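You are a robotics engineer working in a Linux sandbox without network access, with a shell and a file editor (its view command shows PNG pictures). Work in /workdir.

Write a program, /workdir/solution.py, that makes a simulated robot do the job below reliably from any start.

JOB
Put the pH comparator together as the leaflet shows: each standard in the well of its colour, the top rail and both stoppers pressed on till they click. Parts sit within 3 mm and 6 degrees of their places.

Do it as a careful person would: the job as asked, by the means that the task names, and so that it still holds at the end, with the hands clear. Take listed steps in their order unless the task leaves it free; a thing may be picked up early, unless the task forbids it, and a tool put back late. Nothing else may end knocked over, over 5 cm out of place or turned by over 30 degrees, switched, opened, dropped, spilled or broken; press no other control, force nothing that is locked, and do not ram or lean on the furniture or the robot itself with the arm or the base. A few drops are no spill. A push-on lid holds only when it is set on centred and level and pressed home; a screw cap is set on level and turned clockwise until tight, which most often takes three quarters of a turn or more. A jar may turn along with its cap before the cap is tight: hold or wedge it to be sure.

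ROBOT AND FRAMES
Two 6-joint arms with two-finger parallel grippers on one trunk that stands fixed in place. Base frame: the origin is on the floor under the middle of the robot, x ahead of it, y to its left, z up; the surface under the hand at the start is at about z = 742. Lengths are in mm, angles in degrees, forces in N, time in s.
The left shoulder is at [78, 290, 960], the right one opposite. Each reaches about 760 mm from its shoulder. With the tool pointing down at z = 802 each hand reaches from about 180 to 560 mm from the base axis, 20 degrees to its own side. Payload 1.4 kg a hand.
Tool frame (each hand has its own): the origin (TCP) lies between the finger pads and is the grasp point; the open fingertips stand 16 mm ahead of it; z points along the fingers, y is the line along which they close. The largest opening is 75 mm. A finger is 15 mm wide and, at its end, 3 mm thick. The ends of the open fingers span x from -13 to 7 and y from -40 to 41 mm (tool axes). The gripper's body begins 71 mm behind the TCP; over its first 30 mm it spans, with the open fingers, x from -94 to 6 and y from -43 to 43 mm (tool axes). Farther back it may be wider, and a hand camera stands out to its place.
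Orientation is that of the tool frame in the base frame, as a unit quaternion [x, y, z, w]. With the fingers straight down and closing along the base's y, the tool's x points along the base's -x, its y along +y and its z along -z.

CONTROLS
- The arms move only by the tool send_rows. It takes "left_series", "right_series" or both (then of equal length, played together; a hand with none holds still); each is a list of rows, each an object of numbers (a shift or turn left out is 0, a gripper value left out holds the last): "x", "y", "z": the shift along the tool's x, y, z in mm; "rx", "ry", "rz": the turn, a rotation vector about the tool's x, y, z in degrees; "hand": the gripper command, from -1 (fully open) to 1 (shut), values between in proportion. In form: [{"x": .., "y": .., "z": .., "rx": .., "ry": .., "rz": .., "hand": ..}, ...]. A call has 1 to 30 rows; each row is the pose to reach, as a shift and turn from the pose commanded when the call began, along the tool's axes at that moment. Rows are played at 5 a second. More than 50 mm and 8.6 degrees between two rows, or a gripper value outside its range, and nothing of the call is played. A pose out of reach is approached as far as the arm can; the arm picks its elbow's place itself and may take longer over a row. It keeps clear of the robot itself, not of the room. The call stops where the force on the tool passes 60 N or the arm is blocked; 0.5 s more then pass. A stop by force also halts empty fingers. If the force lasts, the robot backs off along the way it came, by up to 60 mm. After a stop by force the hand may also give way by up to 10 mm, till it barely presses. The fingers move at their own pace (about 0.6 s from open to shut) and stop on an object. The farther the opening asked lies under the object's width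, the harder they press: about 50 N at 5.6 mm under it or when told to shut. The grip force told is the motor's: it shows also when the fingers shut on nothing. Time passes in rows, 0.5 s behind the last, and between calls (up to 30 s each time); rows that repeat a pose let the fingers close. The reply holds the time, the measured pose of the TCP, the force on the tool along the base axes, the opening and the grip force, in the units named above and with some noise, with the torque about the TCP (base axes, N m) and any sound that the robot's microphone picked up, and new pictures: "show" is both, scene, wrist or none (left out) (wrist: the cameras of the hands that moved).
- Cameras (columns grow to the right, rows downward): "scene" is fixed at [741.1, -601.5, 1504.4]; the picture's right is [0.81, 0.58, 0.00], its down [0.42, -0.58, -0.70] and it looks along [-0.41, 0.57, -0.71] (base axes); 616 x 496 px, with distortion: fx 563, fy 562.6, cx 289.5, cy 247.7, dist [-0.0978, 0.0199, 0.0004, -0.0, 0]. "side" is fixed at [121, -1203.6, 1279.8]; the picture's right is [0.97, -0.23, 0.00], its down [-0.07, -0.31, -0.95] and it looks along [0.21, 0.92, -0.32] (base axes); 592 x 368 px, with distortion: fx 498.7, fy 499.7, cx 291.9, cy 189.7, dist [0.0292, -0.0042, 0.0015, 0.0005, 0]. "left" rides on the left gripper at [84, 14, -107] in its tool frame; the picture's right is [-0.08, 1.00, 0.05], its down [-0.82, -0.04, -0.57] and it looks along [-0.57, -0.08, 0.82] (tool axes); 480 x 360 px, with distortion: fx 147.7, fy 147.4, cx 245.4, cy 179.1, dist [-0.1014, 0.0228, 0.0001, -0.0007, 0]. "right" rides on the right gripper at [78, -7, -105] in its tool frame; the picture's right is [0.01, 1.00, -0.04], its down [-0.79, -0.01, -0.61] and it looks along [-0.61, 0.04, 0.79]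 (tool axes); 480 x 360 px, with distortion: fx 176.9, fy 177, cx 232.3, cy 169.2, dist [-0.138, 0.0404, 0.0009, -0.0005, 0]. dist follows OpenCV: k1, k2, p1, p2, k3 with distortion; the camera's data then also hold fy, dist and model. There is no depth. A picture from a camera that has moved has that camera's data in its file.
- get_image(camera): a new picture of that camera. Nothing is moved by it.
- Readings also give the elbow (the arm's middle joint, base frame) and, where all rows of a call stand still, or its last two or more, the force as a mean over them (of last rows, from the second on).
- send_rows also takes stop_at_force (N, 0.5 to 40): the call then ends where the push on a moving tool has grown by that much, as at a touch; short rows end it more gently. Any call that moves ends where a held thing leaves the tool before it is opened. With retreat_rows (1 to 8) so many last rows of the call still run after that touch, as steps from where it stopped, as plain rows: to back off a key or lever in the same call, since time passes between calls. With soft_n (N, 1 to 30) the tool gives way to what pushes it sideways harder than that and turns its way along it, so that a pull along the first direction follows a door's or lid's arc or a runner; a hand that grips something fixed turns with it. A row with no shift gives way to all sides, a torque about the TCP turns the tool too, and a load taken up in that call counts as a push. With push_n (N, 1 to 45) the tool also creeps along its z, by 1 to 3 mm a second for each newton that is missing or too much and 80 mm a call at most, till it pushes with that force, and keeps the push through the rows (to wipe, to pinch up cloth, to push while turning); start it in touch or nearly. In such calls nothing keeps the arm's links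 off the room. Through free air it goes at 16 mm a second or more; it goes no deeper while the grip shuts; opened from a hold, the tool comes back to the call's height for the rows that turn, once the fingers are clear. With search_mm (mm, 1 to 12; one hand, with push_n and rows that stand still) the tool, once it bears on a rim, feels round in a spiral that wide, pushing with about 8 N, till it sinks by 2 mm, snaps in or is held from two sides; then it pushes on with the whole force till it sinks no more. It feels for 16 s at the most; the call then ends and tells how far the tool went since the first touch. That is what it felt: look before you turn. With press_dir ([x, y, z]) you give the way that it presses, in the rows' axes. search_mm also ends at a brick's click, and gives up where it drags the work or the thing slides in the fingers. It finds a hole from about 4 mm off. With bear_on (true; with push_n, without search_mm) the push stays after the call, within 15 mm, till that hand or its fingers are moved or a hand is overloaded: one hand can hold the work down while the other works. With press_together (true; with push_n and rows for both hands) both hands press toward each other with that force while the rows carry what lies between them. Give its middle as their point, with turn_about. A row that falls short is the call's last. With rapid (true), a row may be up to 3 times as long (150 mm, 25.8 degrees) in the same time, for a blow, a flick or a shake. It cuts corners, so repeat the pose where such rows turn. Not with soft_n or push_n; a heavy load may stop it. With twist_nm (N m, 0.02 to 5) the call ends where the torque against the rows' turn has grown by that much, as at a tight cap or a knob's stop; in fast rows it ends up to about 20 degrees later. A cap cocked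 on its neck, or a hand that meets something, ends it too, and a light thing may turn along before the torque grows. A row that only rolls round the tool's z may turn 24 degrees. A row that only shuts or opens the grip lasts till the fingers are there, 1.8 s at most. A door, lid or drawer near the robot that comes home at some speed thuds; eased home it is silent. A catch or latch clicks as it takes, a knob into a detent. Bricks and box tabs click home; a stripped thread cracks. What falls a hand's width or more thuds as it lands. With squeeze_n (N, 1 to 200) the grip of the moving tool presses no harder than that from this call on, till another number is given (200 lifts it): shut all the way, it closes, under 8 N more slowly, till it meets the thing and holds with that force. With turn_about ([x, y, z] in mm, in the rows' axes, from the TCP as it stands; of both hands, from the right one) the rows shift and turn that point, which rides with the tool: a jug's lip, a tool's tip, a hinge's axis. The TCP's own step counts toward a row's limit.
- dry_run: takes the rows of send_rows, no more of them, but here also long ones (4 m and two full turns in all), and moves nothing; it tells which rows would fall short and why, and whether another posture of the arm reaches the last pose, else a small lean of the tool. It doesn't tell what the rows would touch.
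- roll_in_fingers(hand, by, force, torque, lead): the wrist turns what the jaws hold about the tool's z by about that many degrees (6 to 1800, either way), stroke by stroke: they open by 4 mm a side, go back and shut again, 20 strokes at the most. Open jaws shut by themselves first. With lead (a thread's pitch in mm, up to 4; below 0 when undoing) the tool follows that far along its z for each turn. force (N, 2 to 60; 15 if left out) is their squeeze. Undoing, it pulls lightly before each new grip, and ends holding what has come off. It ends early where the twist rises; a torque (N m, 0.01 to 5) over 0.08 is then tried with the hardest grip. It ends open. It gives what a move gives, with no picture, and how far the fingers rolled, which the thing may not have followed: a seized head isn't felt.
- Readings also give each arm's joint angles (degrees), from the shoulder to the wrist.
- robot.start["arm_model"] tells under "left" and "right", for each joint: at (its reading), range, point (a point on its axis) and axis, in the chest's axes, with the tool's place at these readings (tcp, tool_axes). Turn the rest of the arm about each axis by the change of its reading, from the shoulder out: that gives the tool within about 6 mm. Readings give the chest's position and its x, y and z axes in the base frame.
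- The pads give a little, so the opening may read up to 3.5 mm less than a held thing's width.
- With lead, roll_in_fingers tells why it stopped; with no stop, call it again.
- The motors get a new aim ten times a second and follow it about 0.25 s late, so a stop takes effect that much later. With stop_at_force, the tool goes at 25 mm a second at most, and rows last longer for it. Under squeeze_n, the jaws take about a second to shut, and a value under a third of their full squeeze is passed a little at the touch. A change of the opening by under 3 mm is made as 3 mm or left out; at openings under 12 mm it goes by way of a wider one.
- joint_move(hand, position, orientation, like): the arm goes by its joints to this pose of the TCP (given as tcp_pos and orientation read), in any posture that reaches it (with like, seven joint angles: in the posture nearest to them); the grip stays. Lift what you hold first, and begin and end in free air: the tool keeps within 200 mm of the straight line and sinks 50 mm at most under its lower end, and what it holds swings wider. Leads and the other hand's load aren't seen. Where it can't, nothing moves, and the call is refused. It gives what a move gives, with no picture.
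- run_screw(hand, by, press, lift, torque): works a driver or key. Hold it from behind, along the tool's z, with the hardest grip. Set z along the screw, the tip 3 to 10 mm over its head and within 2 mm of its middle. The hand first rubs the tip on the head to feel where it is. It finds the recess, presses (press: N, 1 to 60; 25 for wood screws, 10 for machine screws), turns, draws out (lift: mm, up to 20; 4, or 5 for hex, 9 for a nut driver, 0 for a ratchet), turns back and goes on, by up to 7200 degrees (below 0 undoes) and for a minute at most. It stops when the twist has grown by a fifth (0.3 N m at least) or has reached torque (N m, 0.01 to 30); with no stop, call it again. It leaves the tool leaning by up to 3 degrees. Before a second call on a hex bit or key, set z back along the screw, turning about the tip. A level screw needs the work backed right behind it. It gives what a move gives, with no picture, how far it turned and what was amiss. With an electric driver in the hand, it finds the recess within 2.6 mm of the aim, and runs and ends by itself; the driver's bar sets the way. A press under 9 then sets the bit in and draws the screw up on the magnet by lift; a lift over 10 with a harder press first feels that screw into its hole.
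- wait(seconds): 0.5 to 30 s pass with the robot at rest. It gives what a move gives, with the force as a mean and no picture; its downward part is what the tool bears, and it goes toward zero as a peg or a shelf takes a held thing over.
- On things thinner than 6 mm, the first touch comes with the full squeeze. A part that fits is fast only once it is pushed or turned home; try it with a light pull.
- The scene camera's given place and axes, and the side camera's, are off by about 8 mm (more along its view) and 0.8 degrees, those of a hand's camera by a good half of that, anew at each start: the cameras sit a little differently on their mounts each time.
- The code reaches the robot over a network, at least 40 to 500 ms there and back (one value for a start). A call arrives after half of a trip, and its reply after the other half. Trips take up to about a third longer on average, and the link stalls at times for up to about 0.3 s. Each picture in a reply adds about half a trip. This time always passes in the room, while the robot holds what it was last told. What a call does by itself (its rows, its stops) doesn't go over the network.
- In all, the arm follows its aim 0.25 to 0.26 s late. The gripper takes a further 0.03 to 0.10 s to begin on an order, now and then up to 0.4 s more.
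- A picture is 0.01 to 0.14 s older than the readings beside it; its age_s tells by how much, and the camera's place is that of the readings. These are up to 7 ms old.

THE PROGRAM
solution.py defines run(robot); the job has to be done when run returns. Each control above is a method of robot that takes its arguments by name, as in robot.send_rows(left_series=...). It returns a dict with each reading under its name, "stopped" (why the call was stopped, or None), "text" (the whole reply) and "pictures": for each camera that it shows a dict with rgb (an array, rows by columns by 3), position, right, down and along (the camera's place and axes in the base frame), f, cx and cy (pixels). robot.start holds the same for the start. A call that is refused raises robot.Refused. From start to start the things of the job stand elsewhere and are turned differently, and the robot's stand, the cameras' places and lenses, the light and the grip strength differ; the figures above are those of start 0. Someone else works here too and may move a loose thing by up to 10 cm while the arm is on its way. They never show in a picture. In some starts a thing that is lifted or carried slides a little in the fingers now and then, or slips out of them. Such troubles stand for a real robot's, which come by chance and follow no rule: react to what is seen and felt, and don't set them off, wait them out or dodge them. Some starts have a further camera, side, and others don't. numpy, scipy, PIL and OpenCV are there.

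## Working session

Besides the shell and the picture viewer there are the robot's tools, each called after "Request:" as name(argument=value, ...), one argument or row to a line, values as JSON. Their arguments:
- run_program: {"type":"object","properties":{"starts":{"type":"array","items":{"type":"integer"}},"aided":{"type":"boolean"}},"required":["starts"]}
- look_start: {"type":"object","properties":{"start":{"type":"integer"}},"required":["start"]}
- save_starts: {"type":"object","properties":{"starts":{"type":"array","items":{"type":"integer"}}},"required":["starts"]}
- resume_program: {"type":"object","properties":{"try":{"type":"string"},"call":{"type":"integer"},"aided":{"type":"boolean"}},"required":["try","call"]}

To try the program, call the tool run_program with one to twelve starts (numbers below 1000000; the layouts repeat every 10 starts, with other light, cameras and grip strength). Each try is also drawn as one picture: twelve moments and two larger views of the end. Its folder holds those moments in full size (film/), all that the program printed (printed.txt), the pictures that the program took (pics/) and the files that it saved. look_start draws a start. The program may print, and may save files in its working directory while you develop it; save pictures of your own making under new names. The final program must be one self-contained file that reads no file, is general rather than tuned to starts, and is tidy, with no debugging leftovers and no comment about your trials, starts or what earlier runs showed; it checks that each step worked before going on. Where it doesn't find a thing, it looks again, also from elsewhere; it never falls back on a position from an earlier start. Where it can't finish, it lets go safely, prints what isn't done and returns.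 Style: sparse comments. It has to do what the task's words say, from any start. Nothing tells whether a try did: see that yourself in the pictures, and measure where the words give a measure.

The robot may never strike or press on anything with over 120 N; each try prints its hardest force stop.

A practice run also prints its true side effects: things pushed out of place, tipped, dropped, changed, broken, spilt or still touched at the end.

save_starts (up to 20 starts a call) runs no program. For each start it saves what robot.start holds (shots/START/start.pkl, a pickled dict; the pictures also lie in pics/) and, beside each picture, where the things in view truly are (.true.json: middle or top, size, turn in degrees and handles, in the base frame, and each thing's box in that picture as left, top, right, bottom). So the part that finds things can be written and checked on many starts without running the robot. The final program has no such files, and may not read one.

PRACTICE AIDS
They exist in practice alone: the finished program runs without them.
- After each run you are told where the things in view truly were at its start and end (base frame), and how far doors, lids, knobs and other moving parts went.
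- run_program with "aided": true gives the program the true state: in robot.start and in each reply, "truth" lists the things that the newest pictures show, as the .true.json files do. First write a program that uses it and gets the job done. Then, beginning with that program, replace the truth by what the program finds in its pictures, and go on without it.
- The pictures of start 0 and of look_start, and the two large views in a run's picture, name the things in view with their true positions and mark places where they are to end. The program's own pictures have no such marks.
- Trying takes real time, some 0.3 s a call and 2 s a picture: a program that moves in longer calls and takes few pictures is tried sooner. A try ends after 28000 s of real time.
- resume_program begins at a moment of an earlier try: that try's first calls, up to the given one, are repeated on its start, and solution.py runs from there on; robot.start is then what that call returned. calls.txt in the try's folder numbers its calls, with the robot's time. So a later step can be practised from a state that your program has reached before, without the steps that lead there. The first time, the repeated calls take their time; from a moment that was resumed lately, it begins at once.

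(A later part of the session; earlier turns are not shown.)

```bash
cd /workdir && ls && wc -l src/* && cat b.sh o.sh ed.py && cat src/a_geom.py src/b_kit.py
```

```text
__pycache__
b.sh
dev
ed.py
fit0.pkl
lib.py
mont.py
o.sh
pics
pl.py
runs
shots
solution.py
src
start0
t.py
t2.py
t3.py
t4.py
tr.py
up.py
v
  195 src/a_geom.py
   41 src/b_kit.py
  199 src/c_vis.py
   58 src/c_wfind.py
  350 src/d_arm.py
  117 src/e_plan.py
  317 src/f_job.py
   24 src/x_exp.py
    8 src/x_full.py
   49 src/z_dev.py
 1358 total
cd /workdir; cat src/[a-w]_*.py src/${1:-x_exp}.py src/z_dev.py > solution.py; python3 -m py_compile solution.py
cat /workdir/runs/$1/out.txt | tr -s ' ' | sed 's/\[ /[/g; s/ \]/]/g; s/\. / /g; s/\.\]/]/g; s/-0 /0 /g' | grep -v '^ *$' | cut -c1-330
class F:
    def __init__(s,p): s.p='/workdir/src/'+p+'.py'; s.s=open(s.p).read()
    def __enter__(s): return s
    def __exit__(s,e,*a):
        if e is None: open(s.p,'w').write(s.s)
    def rep(s,a,b):
        assert s.s.count(a)==1,(s.s.count(a),a)
        s.s=s.s.replace(a,b)
    def cut(s,a,b,new):
        i=s.s.index(a); j=s.s.index(b,i) if b else len(s.s); s.s=s.s[:i]+new+s.s[j:]
"""Assemble the pH comparator with two soft arms guided by their hand cameras.

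All planning is done in the kit's frame: the origin lies on the board under the green well, x points
from the wells to the screen's slot, y toward the red well, z up. The wells are 30 units apart, so a
unit is about a millimetre; each arm measures the true scale along with its own errors.
"""
import itertools

import cv2
import numpy as np
from numpy.linalg import inv, norm
from scipy.linalg import block_diag
from scipy.spatial.transform import Rotation

DOWN = np.diag([-1.0, 1.0, -1.0])
UP = np.array([0.0, 0.0, 1.0])


class Trouble(Exception):
    """A step did not work out."""


class Lost(Trouble):
    """A part is not where it was thought to be."""

    def __init__(self, part, how):
        super().__init__(f"the {part.name} {how}")
        self.part = part


# ---------------------------------------------------------------- geometry

def pose(p=(0, 0, 0), R=np.eye(3)):
    p, R = np.asarray(p, float), np.asarray(R, float)
    T = np.zeros(np.broadcast_shapes(p.shape[:-1], R.shape[:-2]) + (4, 4))
    T[..., :3, :3], T[..., :3, 3], T[..., 3, 3] = R, p, 1
    return T


def apply(T, X):
    return np.asarray(X, float) @ np.swapaxes(T[..., :3, :3], -1, -2) + (T[:3, 3] if T.ndim == 2 else T[..., None, :3, 3])


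def turn(vector):
    return cv2.Rodrigues(np.radians(np.asarray(vector, float)))[0]


def about(axis, angle):
    a = np.radians(angle)
    R = np.zeros(np.shape(a) + (3, 3))
    i, j = (axis + 1) % 3, (axis + 2) % 3
    R[..., axis, axis] = 1
    R[..., i, i] = R[..., j, j] = np.cos(a)
    R[..., j, i] = np.sin(a)
    R[..., i, j] = -R[..., j, i]
    return R


def aim(yaw, pitch=0.0, roll=0.0):
    """Tool orientation with the fingers down, swung by pitch toward the heading yaw."""
    return about(2, yaw) @ about(1, -np.asarray(pitch)) @ about(0, roll) @ DOWN


def nudged(T, v):
    return pose(T[:3, 3] + v[:3], turn(v[3:]) @ T[:3, :3])


def shifted(T, d):
    return pose(T[..., :3, 3] + d, T[..., :3, :3])


def offset(A, B):
    """The shift and turn that take pose B to pose A."""
    return np.r_[A[:3, 3] - B[:3, 3], Rotation.from_matrix(A[:3, :3] @ B[:3, :3].T).as_rotvec(degrees=True)]


def heading(v):
    return np.degrees(np.arctan2(v[..., 1], v[..., 0]))


def tilt(T):
    return np.degrees(np.arccos(np.clip(T[..., 2, 2], -1, 1)))


def wrap(a, period=360):
    return (a + period / 2) % period - period / 2


def grid(*axes):
    return np.array(list(itertools.product(*axes)), float).T


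def jacobian(f, x, h=1e-3):
    r = f(x)
    return r, np.array([(f(x + h * e) - r) / h for e in np.eye(len(x))]).T


def circle(centre, r, n):
    """Edge samples: each row holds a point and the edge's direction there."""
    a = (np.arange(n) + 0.5) * 2 * np.pi / n
    return np.c_[centre + r * np.c_[np.cos(a), np.sin(a), 0 * a], -np.sin(a), np.cos(a), 0 * a]


def line(a, b, spacing):
    a, d = np.array(a, float), np.subtract(b, a)
    n = max(1, int(round(norm(d) / spacing)))
    return np.c_[a + (np.arange(n)[:, None] + 0.5) / n * d, np.tile(d / norm(d), (n, 1))]


def rectangle(x0, x1, y0, y1, z, spacing):
    c = [(x0, y0, z), (x1, y0, z), (x1, y1, z), (x0, y1, z)]
    return np.concatenate([line(c[i - 1], c[i], spacing) for i in range(4)])


class Box:
    def __init__(self, x0, x1, y0, y1, z0, z1):
        self.lo, self.hi = np.array([x0, y0, z0], float), np.array([x1, y1, z1], float)

    def distance(self, X):
        d = np.maximum(self.lo - X, X - self.hi)
        return norm(np.maximum(d, 0), axis=-1) + np.minimum(d.max(-1), 0)

    def hides(self, eye, X, grow):
        d = eye - X + 1e-9
        a, b = (self.lo - grow - X) / d, (self.hi + grow - X) / d
        return np.maximum(np.minimum(a, b).max(-1), 0) < np.minimum(np.maximum(a, b).min(-1), 1)

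    def edges(self, eye, spacing):
        (x0, y0, z0), (x1, y1, z1) = self.lo, self.hi
        return np.concatenate([rectangle(x0, x1, y0, y1, z, spacing) for z in (z0, z1)]
                              + [line((x, y, z0), (x, y, z1), spacing) for x in (x0, x1) for y in (y0, y1)])


class Cylinder:
    def __init__(self, r, z0, z1, y=0.0):
        self.r, self.z0, self.z1, self.c = r, z0, z1, np.array([0.0, y])
        self.lo, self.hi = np.array([-r, y - r, z0]), np.array([r, y + r, z1])

    def distance(self, X):
        a = norm(X[..., :2] - self.c, axis=-1) - self.r
        b = np.maximum(self.z0 - X[..., 2], X[..., 2] - self.z1)
        return np.hypot(np.maximum(a, 0), np.maximum(b, 0)) + np.minimum(np.maximum(a, b), 0)

    def hides(self, eye, X, grow):
        d = eye - X + 1e-9
        a, b = (self.z0 - grow - X[..., 2]) / d[..., 2], (self.z1 + grow - X[..., 2]) / d[..., 2]
        lo, hi = np.maximum(np.minimum(a, b), 0), np.minimum(np.maximum(a, b), 1)
        e, d = X[..., :2] - self.c, d[..., :2]
        t = np.clip(-(e * d).sum(-1) / (d * d).sum(-1), lo, hi)
        return (lo < hi) & (norm(e + t[..., None] * d, axis=-1) < self.r + grow)

    def edges(self, eye, spacing):
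        out = [circle((*self.c, z), self.r, max(8, int(6.3 * self.r / spacing))) for z in (self.z0, self.z1)]
        d = eye[:2] - self.c
        for side in (-1, 1):
            a = np.arctan2(d[1], d[0]) + side * np.arccos(min(1, self.r / (norm(d) + 1e-9)))
            e = self.c + self.r * np.array([np.cos(a), np.sin(a)])
            out.append(line((*e, self.z0), (*e, self.z1), spacing))
        return np.concatenate(out)


class Thing:
    """A rigid body of boxes and cylinders; T is its pose, or None while it is not found."""

    def __init__(self, name, solids, marks=(), spacing=2.5, T=None):
        self.name, self.kind = name, name.split()[-1]
        self.solids, self.marks, self.spacing, self.T = solids, list(marks), spacing, T
        self.radius, self.length, self.height = np.max([s.hi for s in solids], axis=0)
        self.round = self.radius == self.length
        self.feet = np.outer((-1, 1), (0, self.length - self.radius, 0))
        self.corners = grid((-self.radius, self.radius), (-self.length, self.length), (0, self.height)).T

    @property
    def middle(self):
        return apply(self.T, UP * self.height / 2)

    def at(self, T):
        return Thing(self.name, self.solids, self.marks, self.spacing, T)

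    def distance(self, X):
        X = apply(inv(self.T), X)
        return np.min([s.distance(X) for s in self.solids], axis=0)

    def hides(self, eye, X, grow):
        back = inv(self.T)
        eye, X = apply(back, eye), apply(back, X)
        return np.any([s.hides(eye, X, grow) for s in self.solids], axis=0)

    def edges(self, eye):
        """The edge samples, in the body's own frame, that it doesn't hide from eye."""
        eye = apply(inv(self.T), eye)
        E = np.concatenate([s.edges(eye, self.spacing) for s in self.solids] + self.marks)
        return E[~np.any([s.hides(eye, E[:, :3], -0.25) for s in self.solids], axis=0)]


# ---------------------------------------------------------------- the kit

HUES = {"purple": 279, "blue": 227, "teal": 180, "green": 117, "yellow": 49, "orange": 20, "red": 358}
RINGS = np.array([(0, 30 * i, 26.0) for i in range(-3, 4)])
TABLE_Z = -7.7
BOARD = Box(-194.1, 113.1, -354.3, 354.3, TABLE_Z, 0)
# The racks, cell holder, rail rests and screen clips that are part of the board.
RACKS = Thing(
    "work board",
    [Box(-171.1, 25.1, 284.8, 313.2, 0, 14.4), Box(-171.1, -30.8, 224.1, 252.5, 0, 14.4),
     Box(-98.7, -0.3, -217.7, -184.5, 0, 12.7)]
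    + [Box(-156.9, -119.9, y - 5.6, y + 5.6, 0, 11.4) for y in (98.2, -60.9)]
    + [Box(-165.5, -148.1, y - 7.2, y + 7.2, 0, 16) for y in (-179.7, -310.4)],
    [circle((56.1 * k - 157.2, y, 14.4), 7.4, 10) for y, n in ((299, 4), (238.3, 3)) for k in range(n)]
    + [circle((x, -201.1, 12.7), 9.7, 12) for x in (-82.3, -16.8)] + [rectangle(-194.1, 113.1, -354.3, 354.3, 0, 14)],
    spacing=7, T=pose())
BLOCK = Thing(
    "comparator block",
    [Box(-58.8, -17.6, -126.1, 126.1, 0, 20), Box(-17.6, 27.1, -126.1, 126.1, 0, 25.5),
     Cylinder(8.1, 25.5, 66.4, -116.1), Cylinder(8.1, 25.5, 66.4, 116.1)],
    [circle(c, r, n) for c in RINGS for r, n in ((7.0, 12), (11.1, 16))]
    + [circle((-40.3, y, 20), r, 16) for y, r in ((-67.4, 13.4), (14.9, 9.6), (74.8, 9.6))]
    + [circle((0, y, 66.4), 4.1, 8) for y in (-116.1, 116.1)]
    + [rectangle(13.2, 17.7, -101.9, 101.9, 25.5, 10), line((-10.6, -105, 26), (-10.6, 105, 26), 10)],
    spacing=7, T=pose())
OVER_Z, SAFE_Z = 74, 95
SHAPES = {
    "screen": ([Box(-1.85, 1.85, -100.5, 100.5, 0, 56.1)], [], 5),
    "standard": ([Cylinder(6.85, 0, 44.5), Cylinder(6.95, 44.5, 57.2)], [], 2.5),
    "rail": ([Box(-9.15, 9.15, -125, 125, 8.7, 20.2), Cylinder(3.7, 0, 8.7, -116.1), Cylinder(3.7, 0, 8.7, 116.1)], [], 4),
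    "cell": ([Cylinder(9.2, 0, 48.3)], [], 2.5),
    "stopper": ([Cylinder(7.3, 0, 7.2), Cylinder(10.15, 7.2, 18.5)], [], 2.5),
    "bottle": ([Cylinder(12.8, 0, 36.6), Cylinder(7.25, 41.8, 54.1)], [], 2.5),
}

# The finger's outline, station by station: z, x from, x to, thickness (tool frame, mm).
FINGER = np.array([[16, -2, 6, 2.5], [5, -10, 6, 4.5], [-6, -18, 6, 7], [-35, -39, 7, 16],
                   [-53, -55, 7, 23], [-60, -90, 7, 24], [-71, -90, 7, 24]])
TIP = np.array([2.0, 0, 16])
```

```bash
cd /workdir && cat src/c_vis.py src/c_wfind.py
```

```text
# ---------------------------------------------------------------- pictures

class View:
    """A picture with its lens; T is the camera's pose."""

    def __init__(self, picture):
        self.image = picture["rgb"].astype(np.float32)
        self.size = np.array(self.image.shape[1::-1])
        self.f = np.array([picture["f"], picture.get("fy", picture["f"])])
        self.c = np.array([picture["cx"], picture["cy"]])
        self.dist = np.array(picture.get("dist", np.zeros(5)))
        axes = np.c_[picture["right"], picture["down"], picture["along"]]
        self.T = pose(picture["position"], Rotation.from_matrix(axes).as_matrix())
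        self.mask = np.zeros(self.image.shape[:2], np.uint8)
        r = np.linspace(0, 4, 400)
        bent = r * (1 + self.dist[0] * r ** 2 + self.dist[1] * r ** 4 + self.dist[4] * r ** 6)
        n = np.argmax((np.gradient(bent) <= 0) | (bent * self.f[0] > 0.55 * norm(self.size)) | (r == 4))
        self.radii = bent[:n], r[:n]

    @property
    def eye(self):
        return self.T[:3, 3]

    def lens(self, X):
        z = np.maximum(X[..., 2], 1e-3)
        x, y = X[..., 0] / z, X[..., 1] / z
        valid = x * x + y * y <= self.radii[1][-1] ** 2
        r = np.minimum(x * x + y * y, self.radii[1][-1] ** 2)
        k1, k2, p1, p2, k3 = self.dist
        g = 1 + r * (k1 + r * (k2 + r * k3))
        return np.stack([x * g + valid * (2 * p1 * x * y + p2 * (r + 2 * x * x)),
                         y * g + valid * (p1 * (r + 2 * y * y) + 2 * p2 * x * y)], -1) * self.f + self.c

    def project(self, X, T=None):
        T = self.T if T is None else T
        return self.lens((X - T[:3, 3]) @ T[:3, :3])

    def on_plane(self, u, z):
        v = (np.asarray(u, float) - self.c) / self.f
        r = norm(v, axis=-1, keepdims=True) + 1e-9
        d = np.concatenate([v * np.interp(r, *self.radii) / r, np.ones_like(r)], -1) @ self.T[:3, :3].T
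        return self.eye + d * (z - self.eye[2]) / d[..., 2:]

    def sample(self, u, image=None):
        image = self.image if image is None else image
        n = u.size // 2
        flat = np.zeros((n // 1000 + 1, 1000, 2), np.float32)
        flat.reshape(-1, 2)[:n] = np.clip(u.reshape(-1, 2), -9, 9999)
        out = cv2.remap(image, flat, None, cv2.INTER_LINEAR, borderMode=cv2.BORDER_REPLICATE)
        return out.reshape(-1, *image.shape[2:])[:n].reshape(u.shape[:-1] + image.shape[2:])

    def clear(self, u, margin=2):
        return ((u > margin) & (u < self.size - 1 - margin)).all(-1) & (self.sample(u, self.mask) == 0)

    def sees(self, X, things):
        seen = self.clear(self.project(X))
        for thing in things:
            seen &= ~thing.hides(self.eye, X, 1.0 if thing.kind in SHAPES else -0.3)
        return seen

    def across(self, X, along):
        """The pixels of edge samples and the normals to the edges there."""
        u = self.project(X)
        t = self.project(X + 0.2 * along) - u
        return u, t[..., ::-1] * [1, -1] / (norm(t, axis=-1, keepdims=True) + 1e-9)

    def contrast(self, u, n):
        """How clearly, from 0 to 1, an edge with normal n passes through pixel u."""
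        g = norm(self.sample(u + n) - self.sample(u - n), axis=-1)
        return self.clear(u) * g / (g + 30)

    def match(self, X, along, reach):
        """Seek edges across the projected samples: their pixels, normals and strengths from 0 to 1."""
        u, n = self.across(X, along)
        t = n[:, ::-1] * [-1, 1]
        k = np.arange(-reach - 1.5, reach + 1.51, 0.5)
        across = u[:, None] + k[:, None] * n[:, None]
        I = sum(self.sample(across + s * t[:, None]) for s in (-0.7, 0, 0.7)) / 3
        g = norm(I[:, 4:] + I[:, 3:-1] - I[:, 1:-3] - I[:, :-4], axis=2) / 5.2
        k = k[3:-3]
        peak = (g[:, 1:-1] >= g[:, :-2]) & (g[:, 1:-1] > g[:, 2:])
        score = peak * np.sqrt(g[:, 1:-1]) * np.exp(-0.5 * (k / reach) ** 2)
        i, j = np.arange(len(X)), score.argmax(1)
        a, b, c = g[i, j], g[i, j + 1], g[i, j + 2]
        d = np.clip(k[j] + 0.25 * (a - c) / np.minimum(a - 2 * b + c, -1e-6), -reach, reach)
        return u + n * d[:, None], n, peak.any(1) * np.clip((b - 1.5) / 6, 0, 1)


class Matches:
    """The edges of one thing as found in one view."""

    def __init__(self, view, thing, others, reach):
        E = thing.edges(view.eye)
        E = E[view.sees(apply(thing.T, E[:, :3]), others)]
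        self.view, self.X = view, E[:, :3]
        self.u, self.n, self.strength = view.match(apply(thing.T, self.X), E[:, 3:] @ thing.T[:3, :3].T, reach)
        self.weight = self.strength / (1 + (self.miss(thing.T) / (0.22 * reach)) ** 2)

    def miss(self, T, camera=None):
        return ((self.view.project(apply(T, self.X), camera) - self.u) * self.n).sum(1)

    def residual(self, T, camera=None):
        return self.miss(T, camera) * np.sqrt(self.weight) / 0.6


def seen_edges(view, thing, others):
    """A thing's edge samples that the view shows: points and directions."""
    E = thing.edges(view.eye)
    E = np.c_[apply(thing.T, E[:, :3]), E[:, 3:] @ thing.T[:3, :3].T]
    return E[view.sees(E[:, :3], others)]


def best_shift(view, E):
    """Some of the edge samples and their pixels, after the one shift of them all that fits the picture best."""
    u, n = view.across(E[:, :3], E[:, 3:])
    shifts = grid(*[np.arange(-15, 16, 1.5)] * 2).T
    span = norm(view.project(E[:, :3] + E[:, 3:]) - u, axis=1)
    some = np.s_[::len(E) // 12 + 1]
    return E[some, :3], u[some] + shifts[(view.contrast(u + shifts[:, None], n) @ span).argmax()]


def locate_camera(view, spread, block, parts, thorough):
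    """Fit view.T, whose covariance is spread, and the block's place on the board to their edges.

    Returns what the picture tells about the camera, as an information matrix and vector, or None.
    """
    T0, B0 = view.T, block.T

    def poses(v):
        return nudged(B0, np.r_[v[6:8], 0, 0, 0, v[8]]), nudged(T0, v[:6])

    def fit(reaches, loose, slid, points=(), pixels=()):
        prior, v = inv(block_diag(spread + loose, block.spread + np.diag([slid, slid, slid / 3]) ** 2)), np.zeros(9)

        def solve(residual):
            r, A = jacobian(lambda x: residual(*poses(x)).ravel(), v)
            return v - np.linalg.solve(A.T @ A + prior, A.T @ r + prior @ v), A.T @ A + prior

        for _ in range(4 if len(points) else 0):
            v = solve(lambda B, T: view.project(apply(B @ inv(B0), points), T) - pixels)[0]
        for reach in reaches:
            B, view.T = poses(v)
            a, b = Matches(view, block.at(B), parts + [RACKS], reach), Matches(view, RACKS, parts + [block.at(B)], reach)
            v, info = solve(lambda B, T: np.r_[a.residual(B, T), b.residual(RACKS.T, T)])
        view.T = T0
        support = min((a.weight.sum() + b.weight.sum()) / (len(a.X) + len(b.X) + 20), (a.weight.sum() + 50) / (len(a.X) + 50))
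        return support - 0.03 * (len(points) > 0), v, inv(info), spread + loose

    fits, wide = [fit((3, 2, 2), 0, 0)], (6, 5, 4, 3, 2, 2, 2)
    if thorough or fits[0][0] < 0.5:
        E = seen_edges(view, block, parts)
        both = np.r_[E, seen_edges(view, RACKS, parts + [block])]
        if len(both) > 40:
            fits.append(fit(wide, np.diag([1.5] * 3 + [0.7] * 3) ** 2, 0, *best_shift(view, both)))
        if len(E) > 100:
            fits.append(fit(wide, 0, 5, *best_shift(view, E)))
    if thorough or max(f[0] for f in fits) < 0.45:
        rings = find_rings(view, apply(B0, RINGS[3]), 170, range(-60, 61, 2))
        if rings:
            fits.append(fit(wide, 0, 0 if thorough else 50, apply(B0, RINGS[list(rings)]), list(rings.values())))
    view.support, v, spreads, prior = max(fits, key=lambda f: f[0])
    if view.support < (0.4 if thorough else 0.34):
        view.support = 0
        return None
    (block.T, view.T), block.spread = poses(v), spreads[6:, 6:] + np.diag([0.1, 0.1, 0.03]) ** 2
    return inv(spreads[:6, :6]) - inv(prior), inv(spreads[:6, :6]) @ v[:6]


def hue_strength(rgb, hue):
    a, b = rgb[..., 0] - (rgb[..., 1] + rgb[..., 2]) / 2, 0.866 * (rgb[..., 1] - rgb[..., 2])
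    c, s = float(np.cos(np.radians(hue))), float(np.sin(np.radians(hue)))
    return np.maximum(0, a * c + b * s - 1.3 * np.abs(b * c - a * s))


def find_rings(view, centre, half, yaws):
    """Seek the row of coloured wells on the level plane round centre: {ring's index: pixel}."""
    step, pad = 1.5, 90
    g = np.arange(-half, half, step)
    u = view.project(np.stack(np.broadcast_arrays(centre[0] + g[:, None], centre[1] + g, centre[2]), -1))
    top = view.sample(u) * view.clear(u)[..., None]
    r = np.hypot(*np.mgrid[-12:13, -12:13]) * step
    ring, rest = np.exp(-0.5 * ((r - 9.5) / 2.5) ** 2), 2.0 * (r < 4) + ((r > 14) & (r < 18))
    maps = [cv2.filter2D(hue_strength(top, h), -1, ring / ring.sum() - rest / rest.sum()) for h in HUES.values()]
    soft = [np.pad(np.sqrt(np.maximum(cv2.dilate(m, np.ones((3, 3))), 0)), pad) for m in maps]
    best, n = -1, len(g)
    for yaw, pitch in itertools.product(np.radians(yaws), np.arange(26, 36)):
        steps = np.round(np.arange(-3, 4)[:, None] * pitch / step * [-np.sin(yaw), np.cos(yaw)]).astype(int)
        total = sum(m[pad + i:pad + i + n, pad + j:pad + j + n] for m, (i, j) in zip(soft, steps))
        if total.max() > best:
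            best, cells = total.max(), np.unravel_index(total.argmax(), total.shape) + steps
    rings = {}
    for k, (i, j) in enumerate(cells):
        if 3 <= min(i, j) and max(i, j) < n - 3:
            near = maps[k][i - 3:i + 4, j - 3:j + 4]
            if near.max() > 4:
                rings[k] = u[i - 3:i + 4, j - 3:j + 4].reshape(-1, 2)[near.argmax()]
    return rings if len(rings) >= 5 else {}


def edge_map(views, z, xs, ys):
    """The edges that the views agree on at height z, each as strength * exp(2i * direction of its normal)."""
    total, weight = np.zeros((len(xs), len(ys)), np.complex64), np.full((len(xs), len(ys)), 0.03, np.float32)
    for view in views:
        i, j = (np.flatnonzero(abs(g - e) < 1.3 * view.eye[2]) for g, e in zip((xs, ys), view.eye))
        i, j = i[:len(i) // 5 * 5], j[:len(j) // 5 * 5]
        if len(i) and len(j):
            X = np.stack(np.broadcast_arrays(xs[i[2::5], None], ys[j[2::5]], z), -1)
            u, far = view.project(X), norm(view.eye - X, axis=-1)
            w = view.clear(u, 6) * ((view.eye[2] - z) / far) ** 2 * (200 / far) ** 2
            w = w * cv2.erode((w > 0).astype(np.uint8), None, borderValue=0)
            u, w = (cv2.resize(a.astype(np.float32), (len(j), len(i))) for a in (u, w))
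            top = cv2.remap(view.image, u, None, cv2.INTER_LINEAR)
            g = np.square(cv2.Sobel(top, -1, 0, 1) + 1j * cv2.Sobel(top, -1, 1, 0)).sum(-1)
            window = np.s_[i[0]:i[-1] + 1, j[0]:j[-1] + 1]
            total[window] += w * g / (abs(g) + 50 ** 2)
            weight[window] += w
    return total / weight


def outline_peaks(edges, outline, yaws, count):
    """The best places for a level outline in an edge map: (score, row, column, yaw)."""
    best, angle = np.zeros(edges.shape, np.float32), np.zeros(edges.shape)
    half = int(abs(outline[:, :2]).max() * 1.1) + 2
    for yaw in yaws:
        R, kernel = about(2, yaw), np.zeros((2 * half + 1,) * 2, np.complex64)
        cells = np.round(outline[:, :3] @ R.T).astype(int) + half
        np.add.at(kernel, (cells[:, 0], cells[:, 1]), -np.exp(2j * np.radians(heading(outline[:, 3:]) + yaw)))
        score = sum(cv2.filter2D(f(edges).copy(), -1, f(kernel).copy()) for f in (np.real, np.imag)) / len(outline)
        angle[score > best], best = yaw, np.maximum(best, score)
    i, j = np.nonzero((best == cv2.dilate(best, np.ones((15, 15)))) & (best > 0.08))
    return sorted(zip(best[i, j], i, j, angle[i, j]), reverse=True)[:count]


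def fit_pose(thing, views, others, doubt, reaches=(3, 2, 2), axes=None):
    """Fit a thing to the views. doubt is how far it may shift along and turn about axes. Returns pose and support."""
    axes = pose(thing.T[:3, 3]) if axes is None else axes
    local, prior, v = inv(axes) @ thing.T, np.diag(np.maximum(doubt, 1e-3) ** -2.0), np.zeros(6)
    for reach in reaches:
        found = [Matches(view, thing.at(axes @ nudged(pose(), v) @ local), others, reach) for view in views]
        r, A = jacobian(lambda x: np.concatenate([m.residual(axes @ nudged(pose(), x) @ local) for m in found]), v)
        v = v - np.linalg.solve(A.T @ A + prior, A.T @ r + prior @ v)
    return axes @ nudged(pose(), v) @ local, sum(m.weight.sum() for m in found) / (len(r) + 10)


def colour(views, thing, z, others):
    """The median colour of a thing's side at height z, or of its top."""
    found = []
    for view in views:
        eye = apply(inv(thing.T), view.eye) - z * UP
        toward = eye * [1, thing.round, 0]
        toward /= norm(toward) + 1e-9
        if z >= thing.height or toward @ eye > 0.3 * norm(eye):
            X = apply(thing.T, [z * UP + toward * thing.radius * (z < thing.height)])
            found += list(view.sample(view.project(X))[view.sees(X, others)])
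    return np.median(found, axis=0) if found else np.zeros(3)
```

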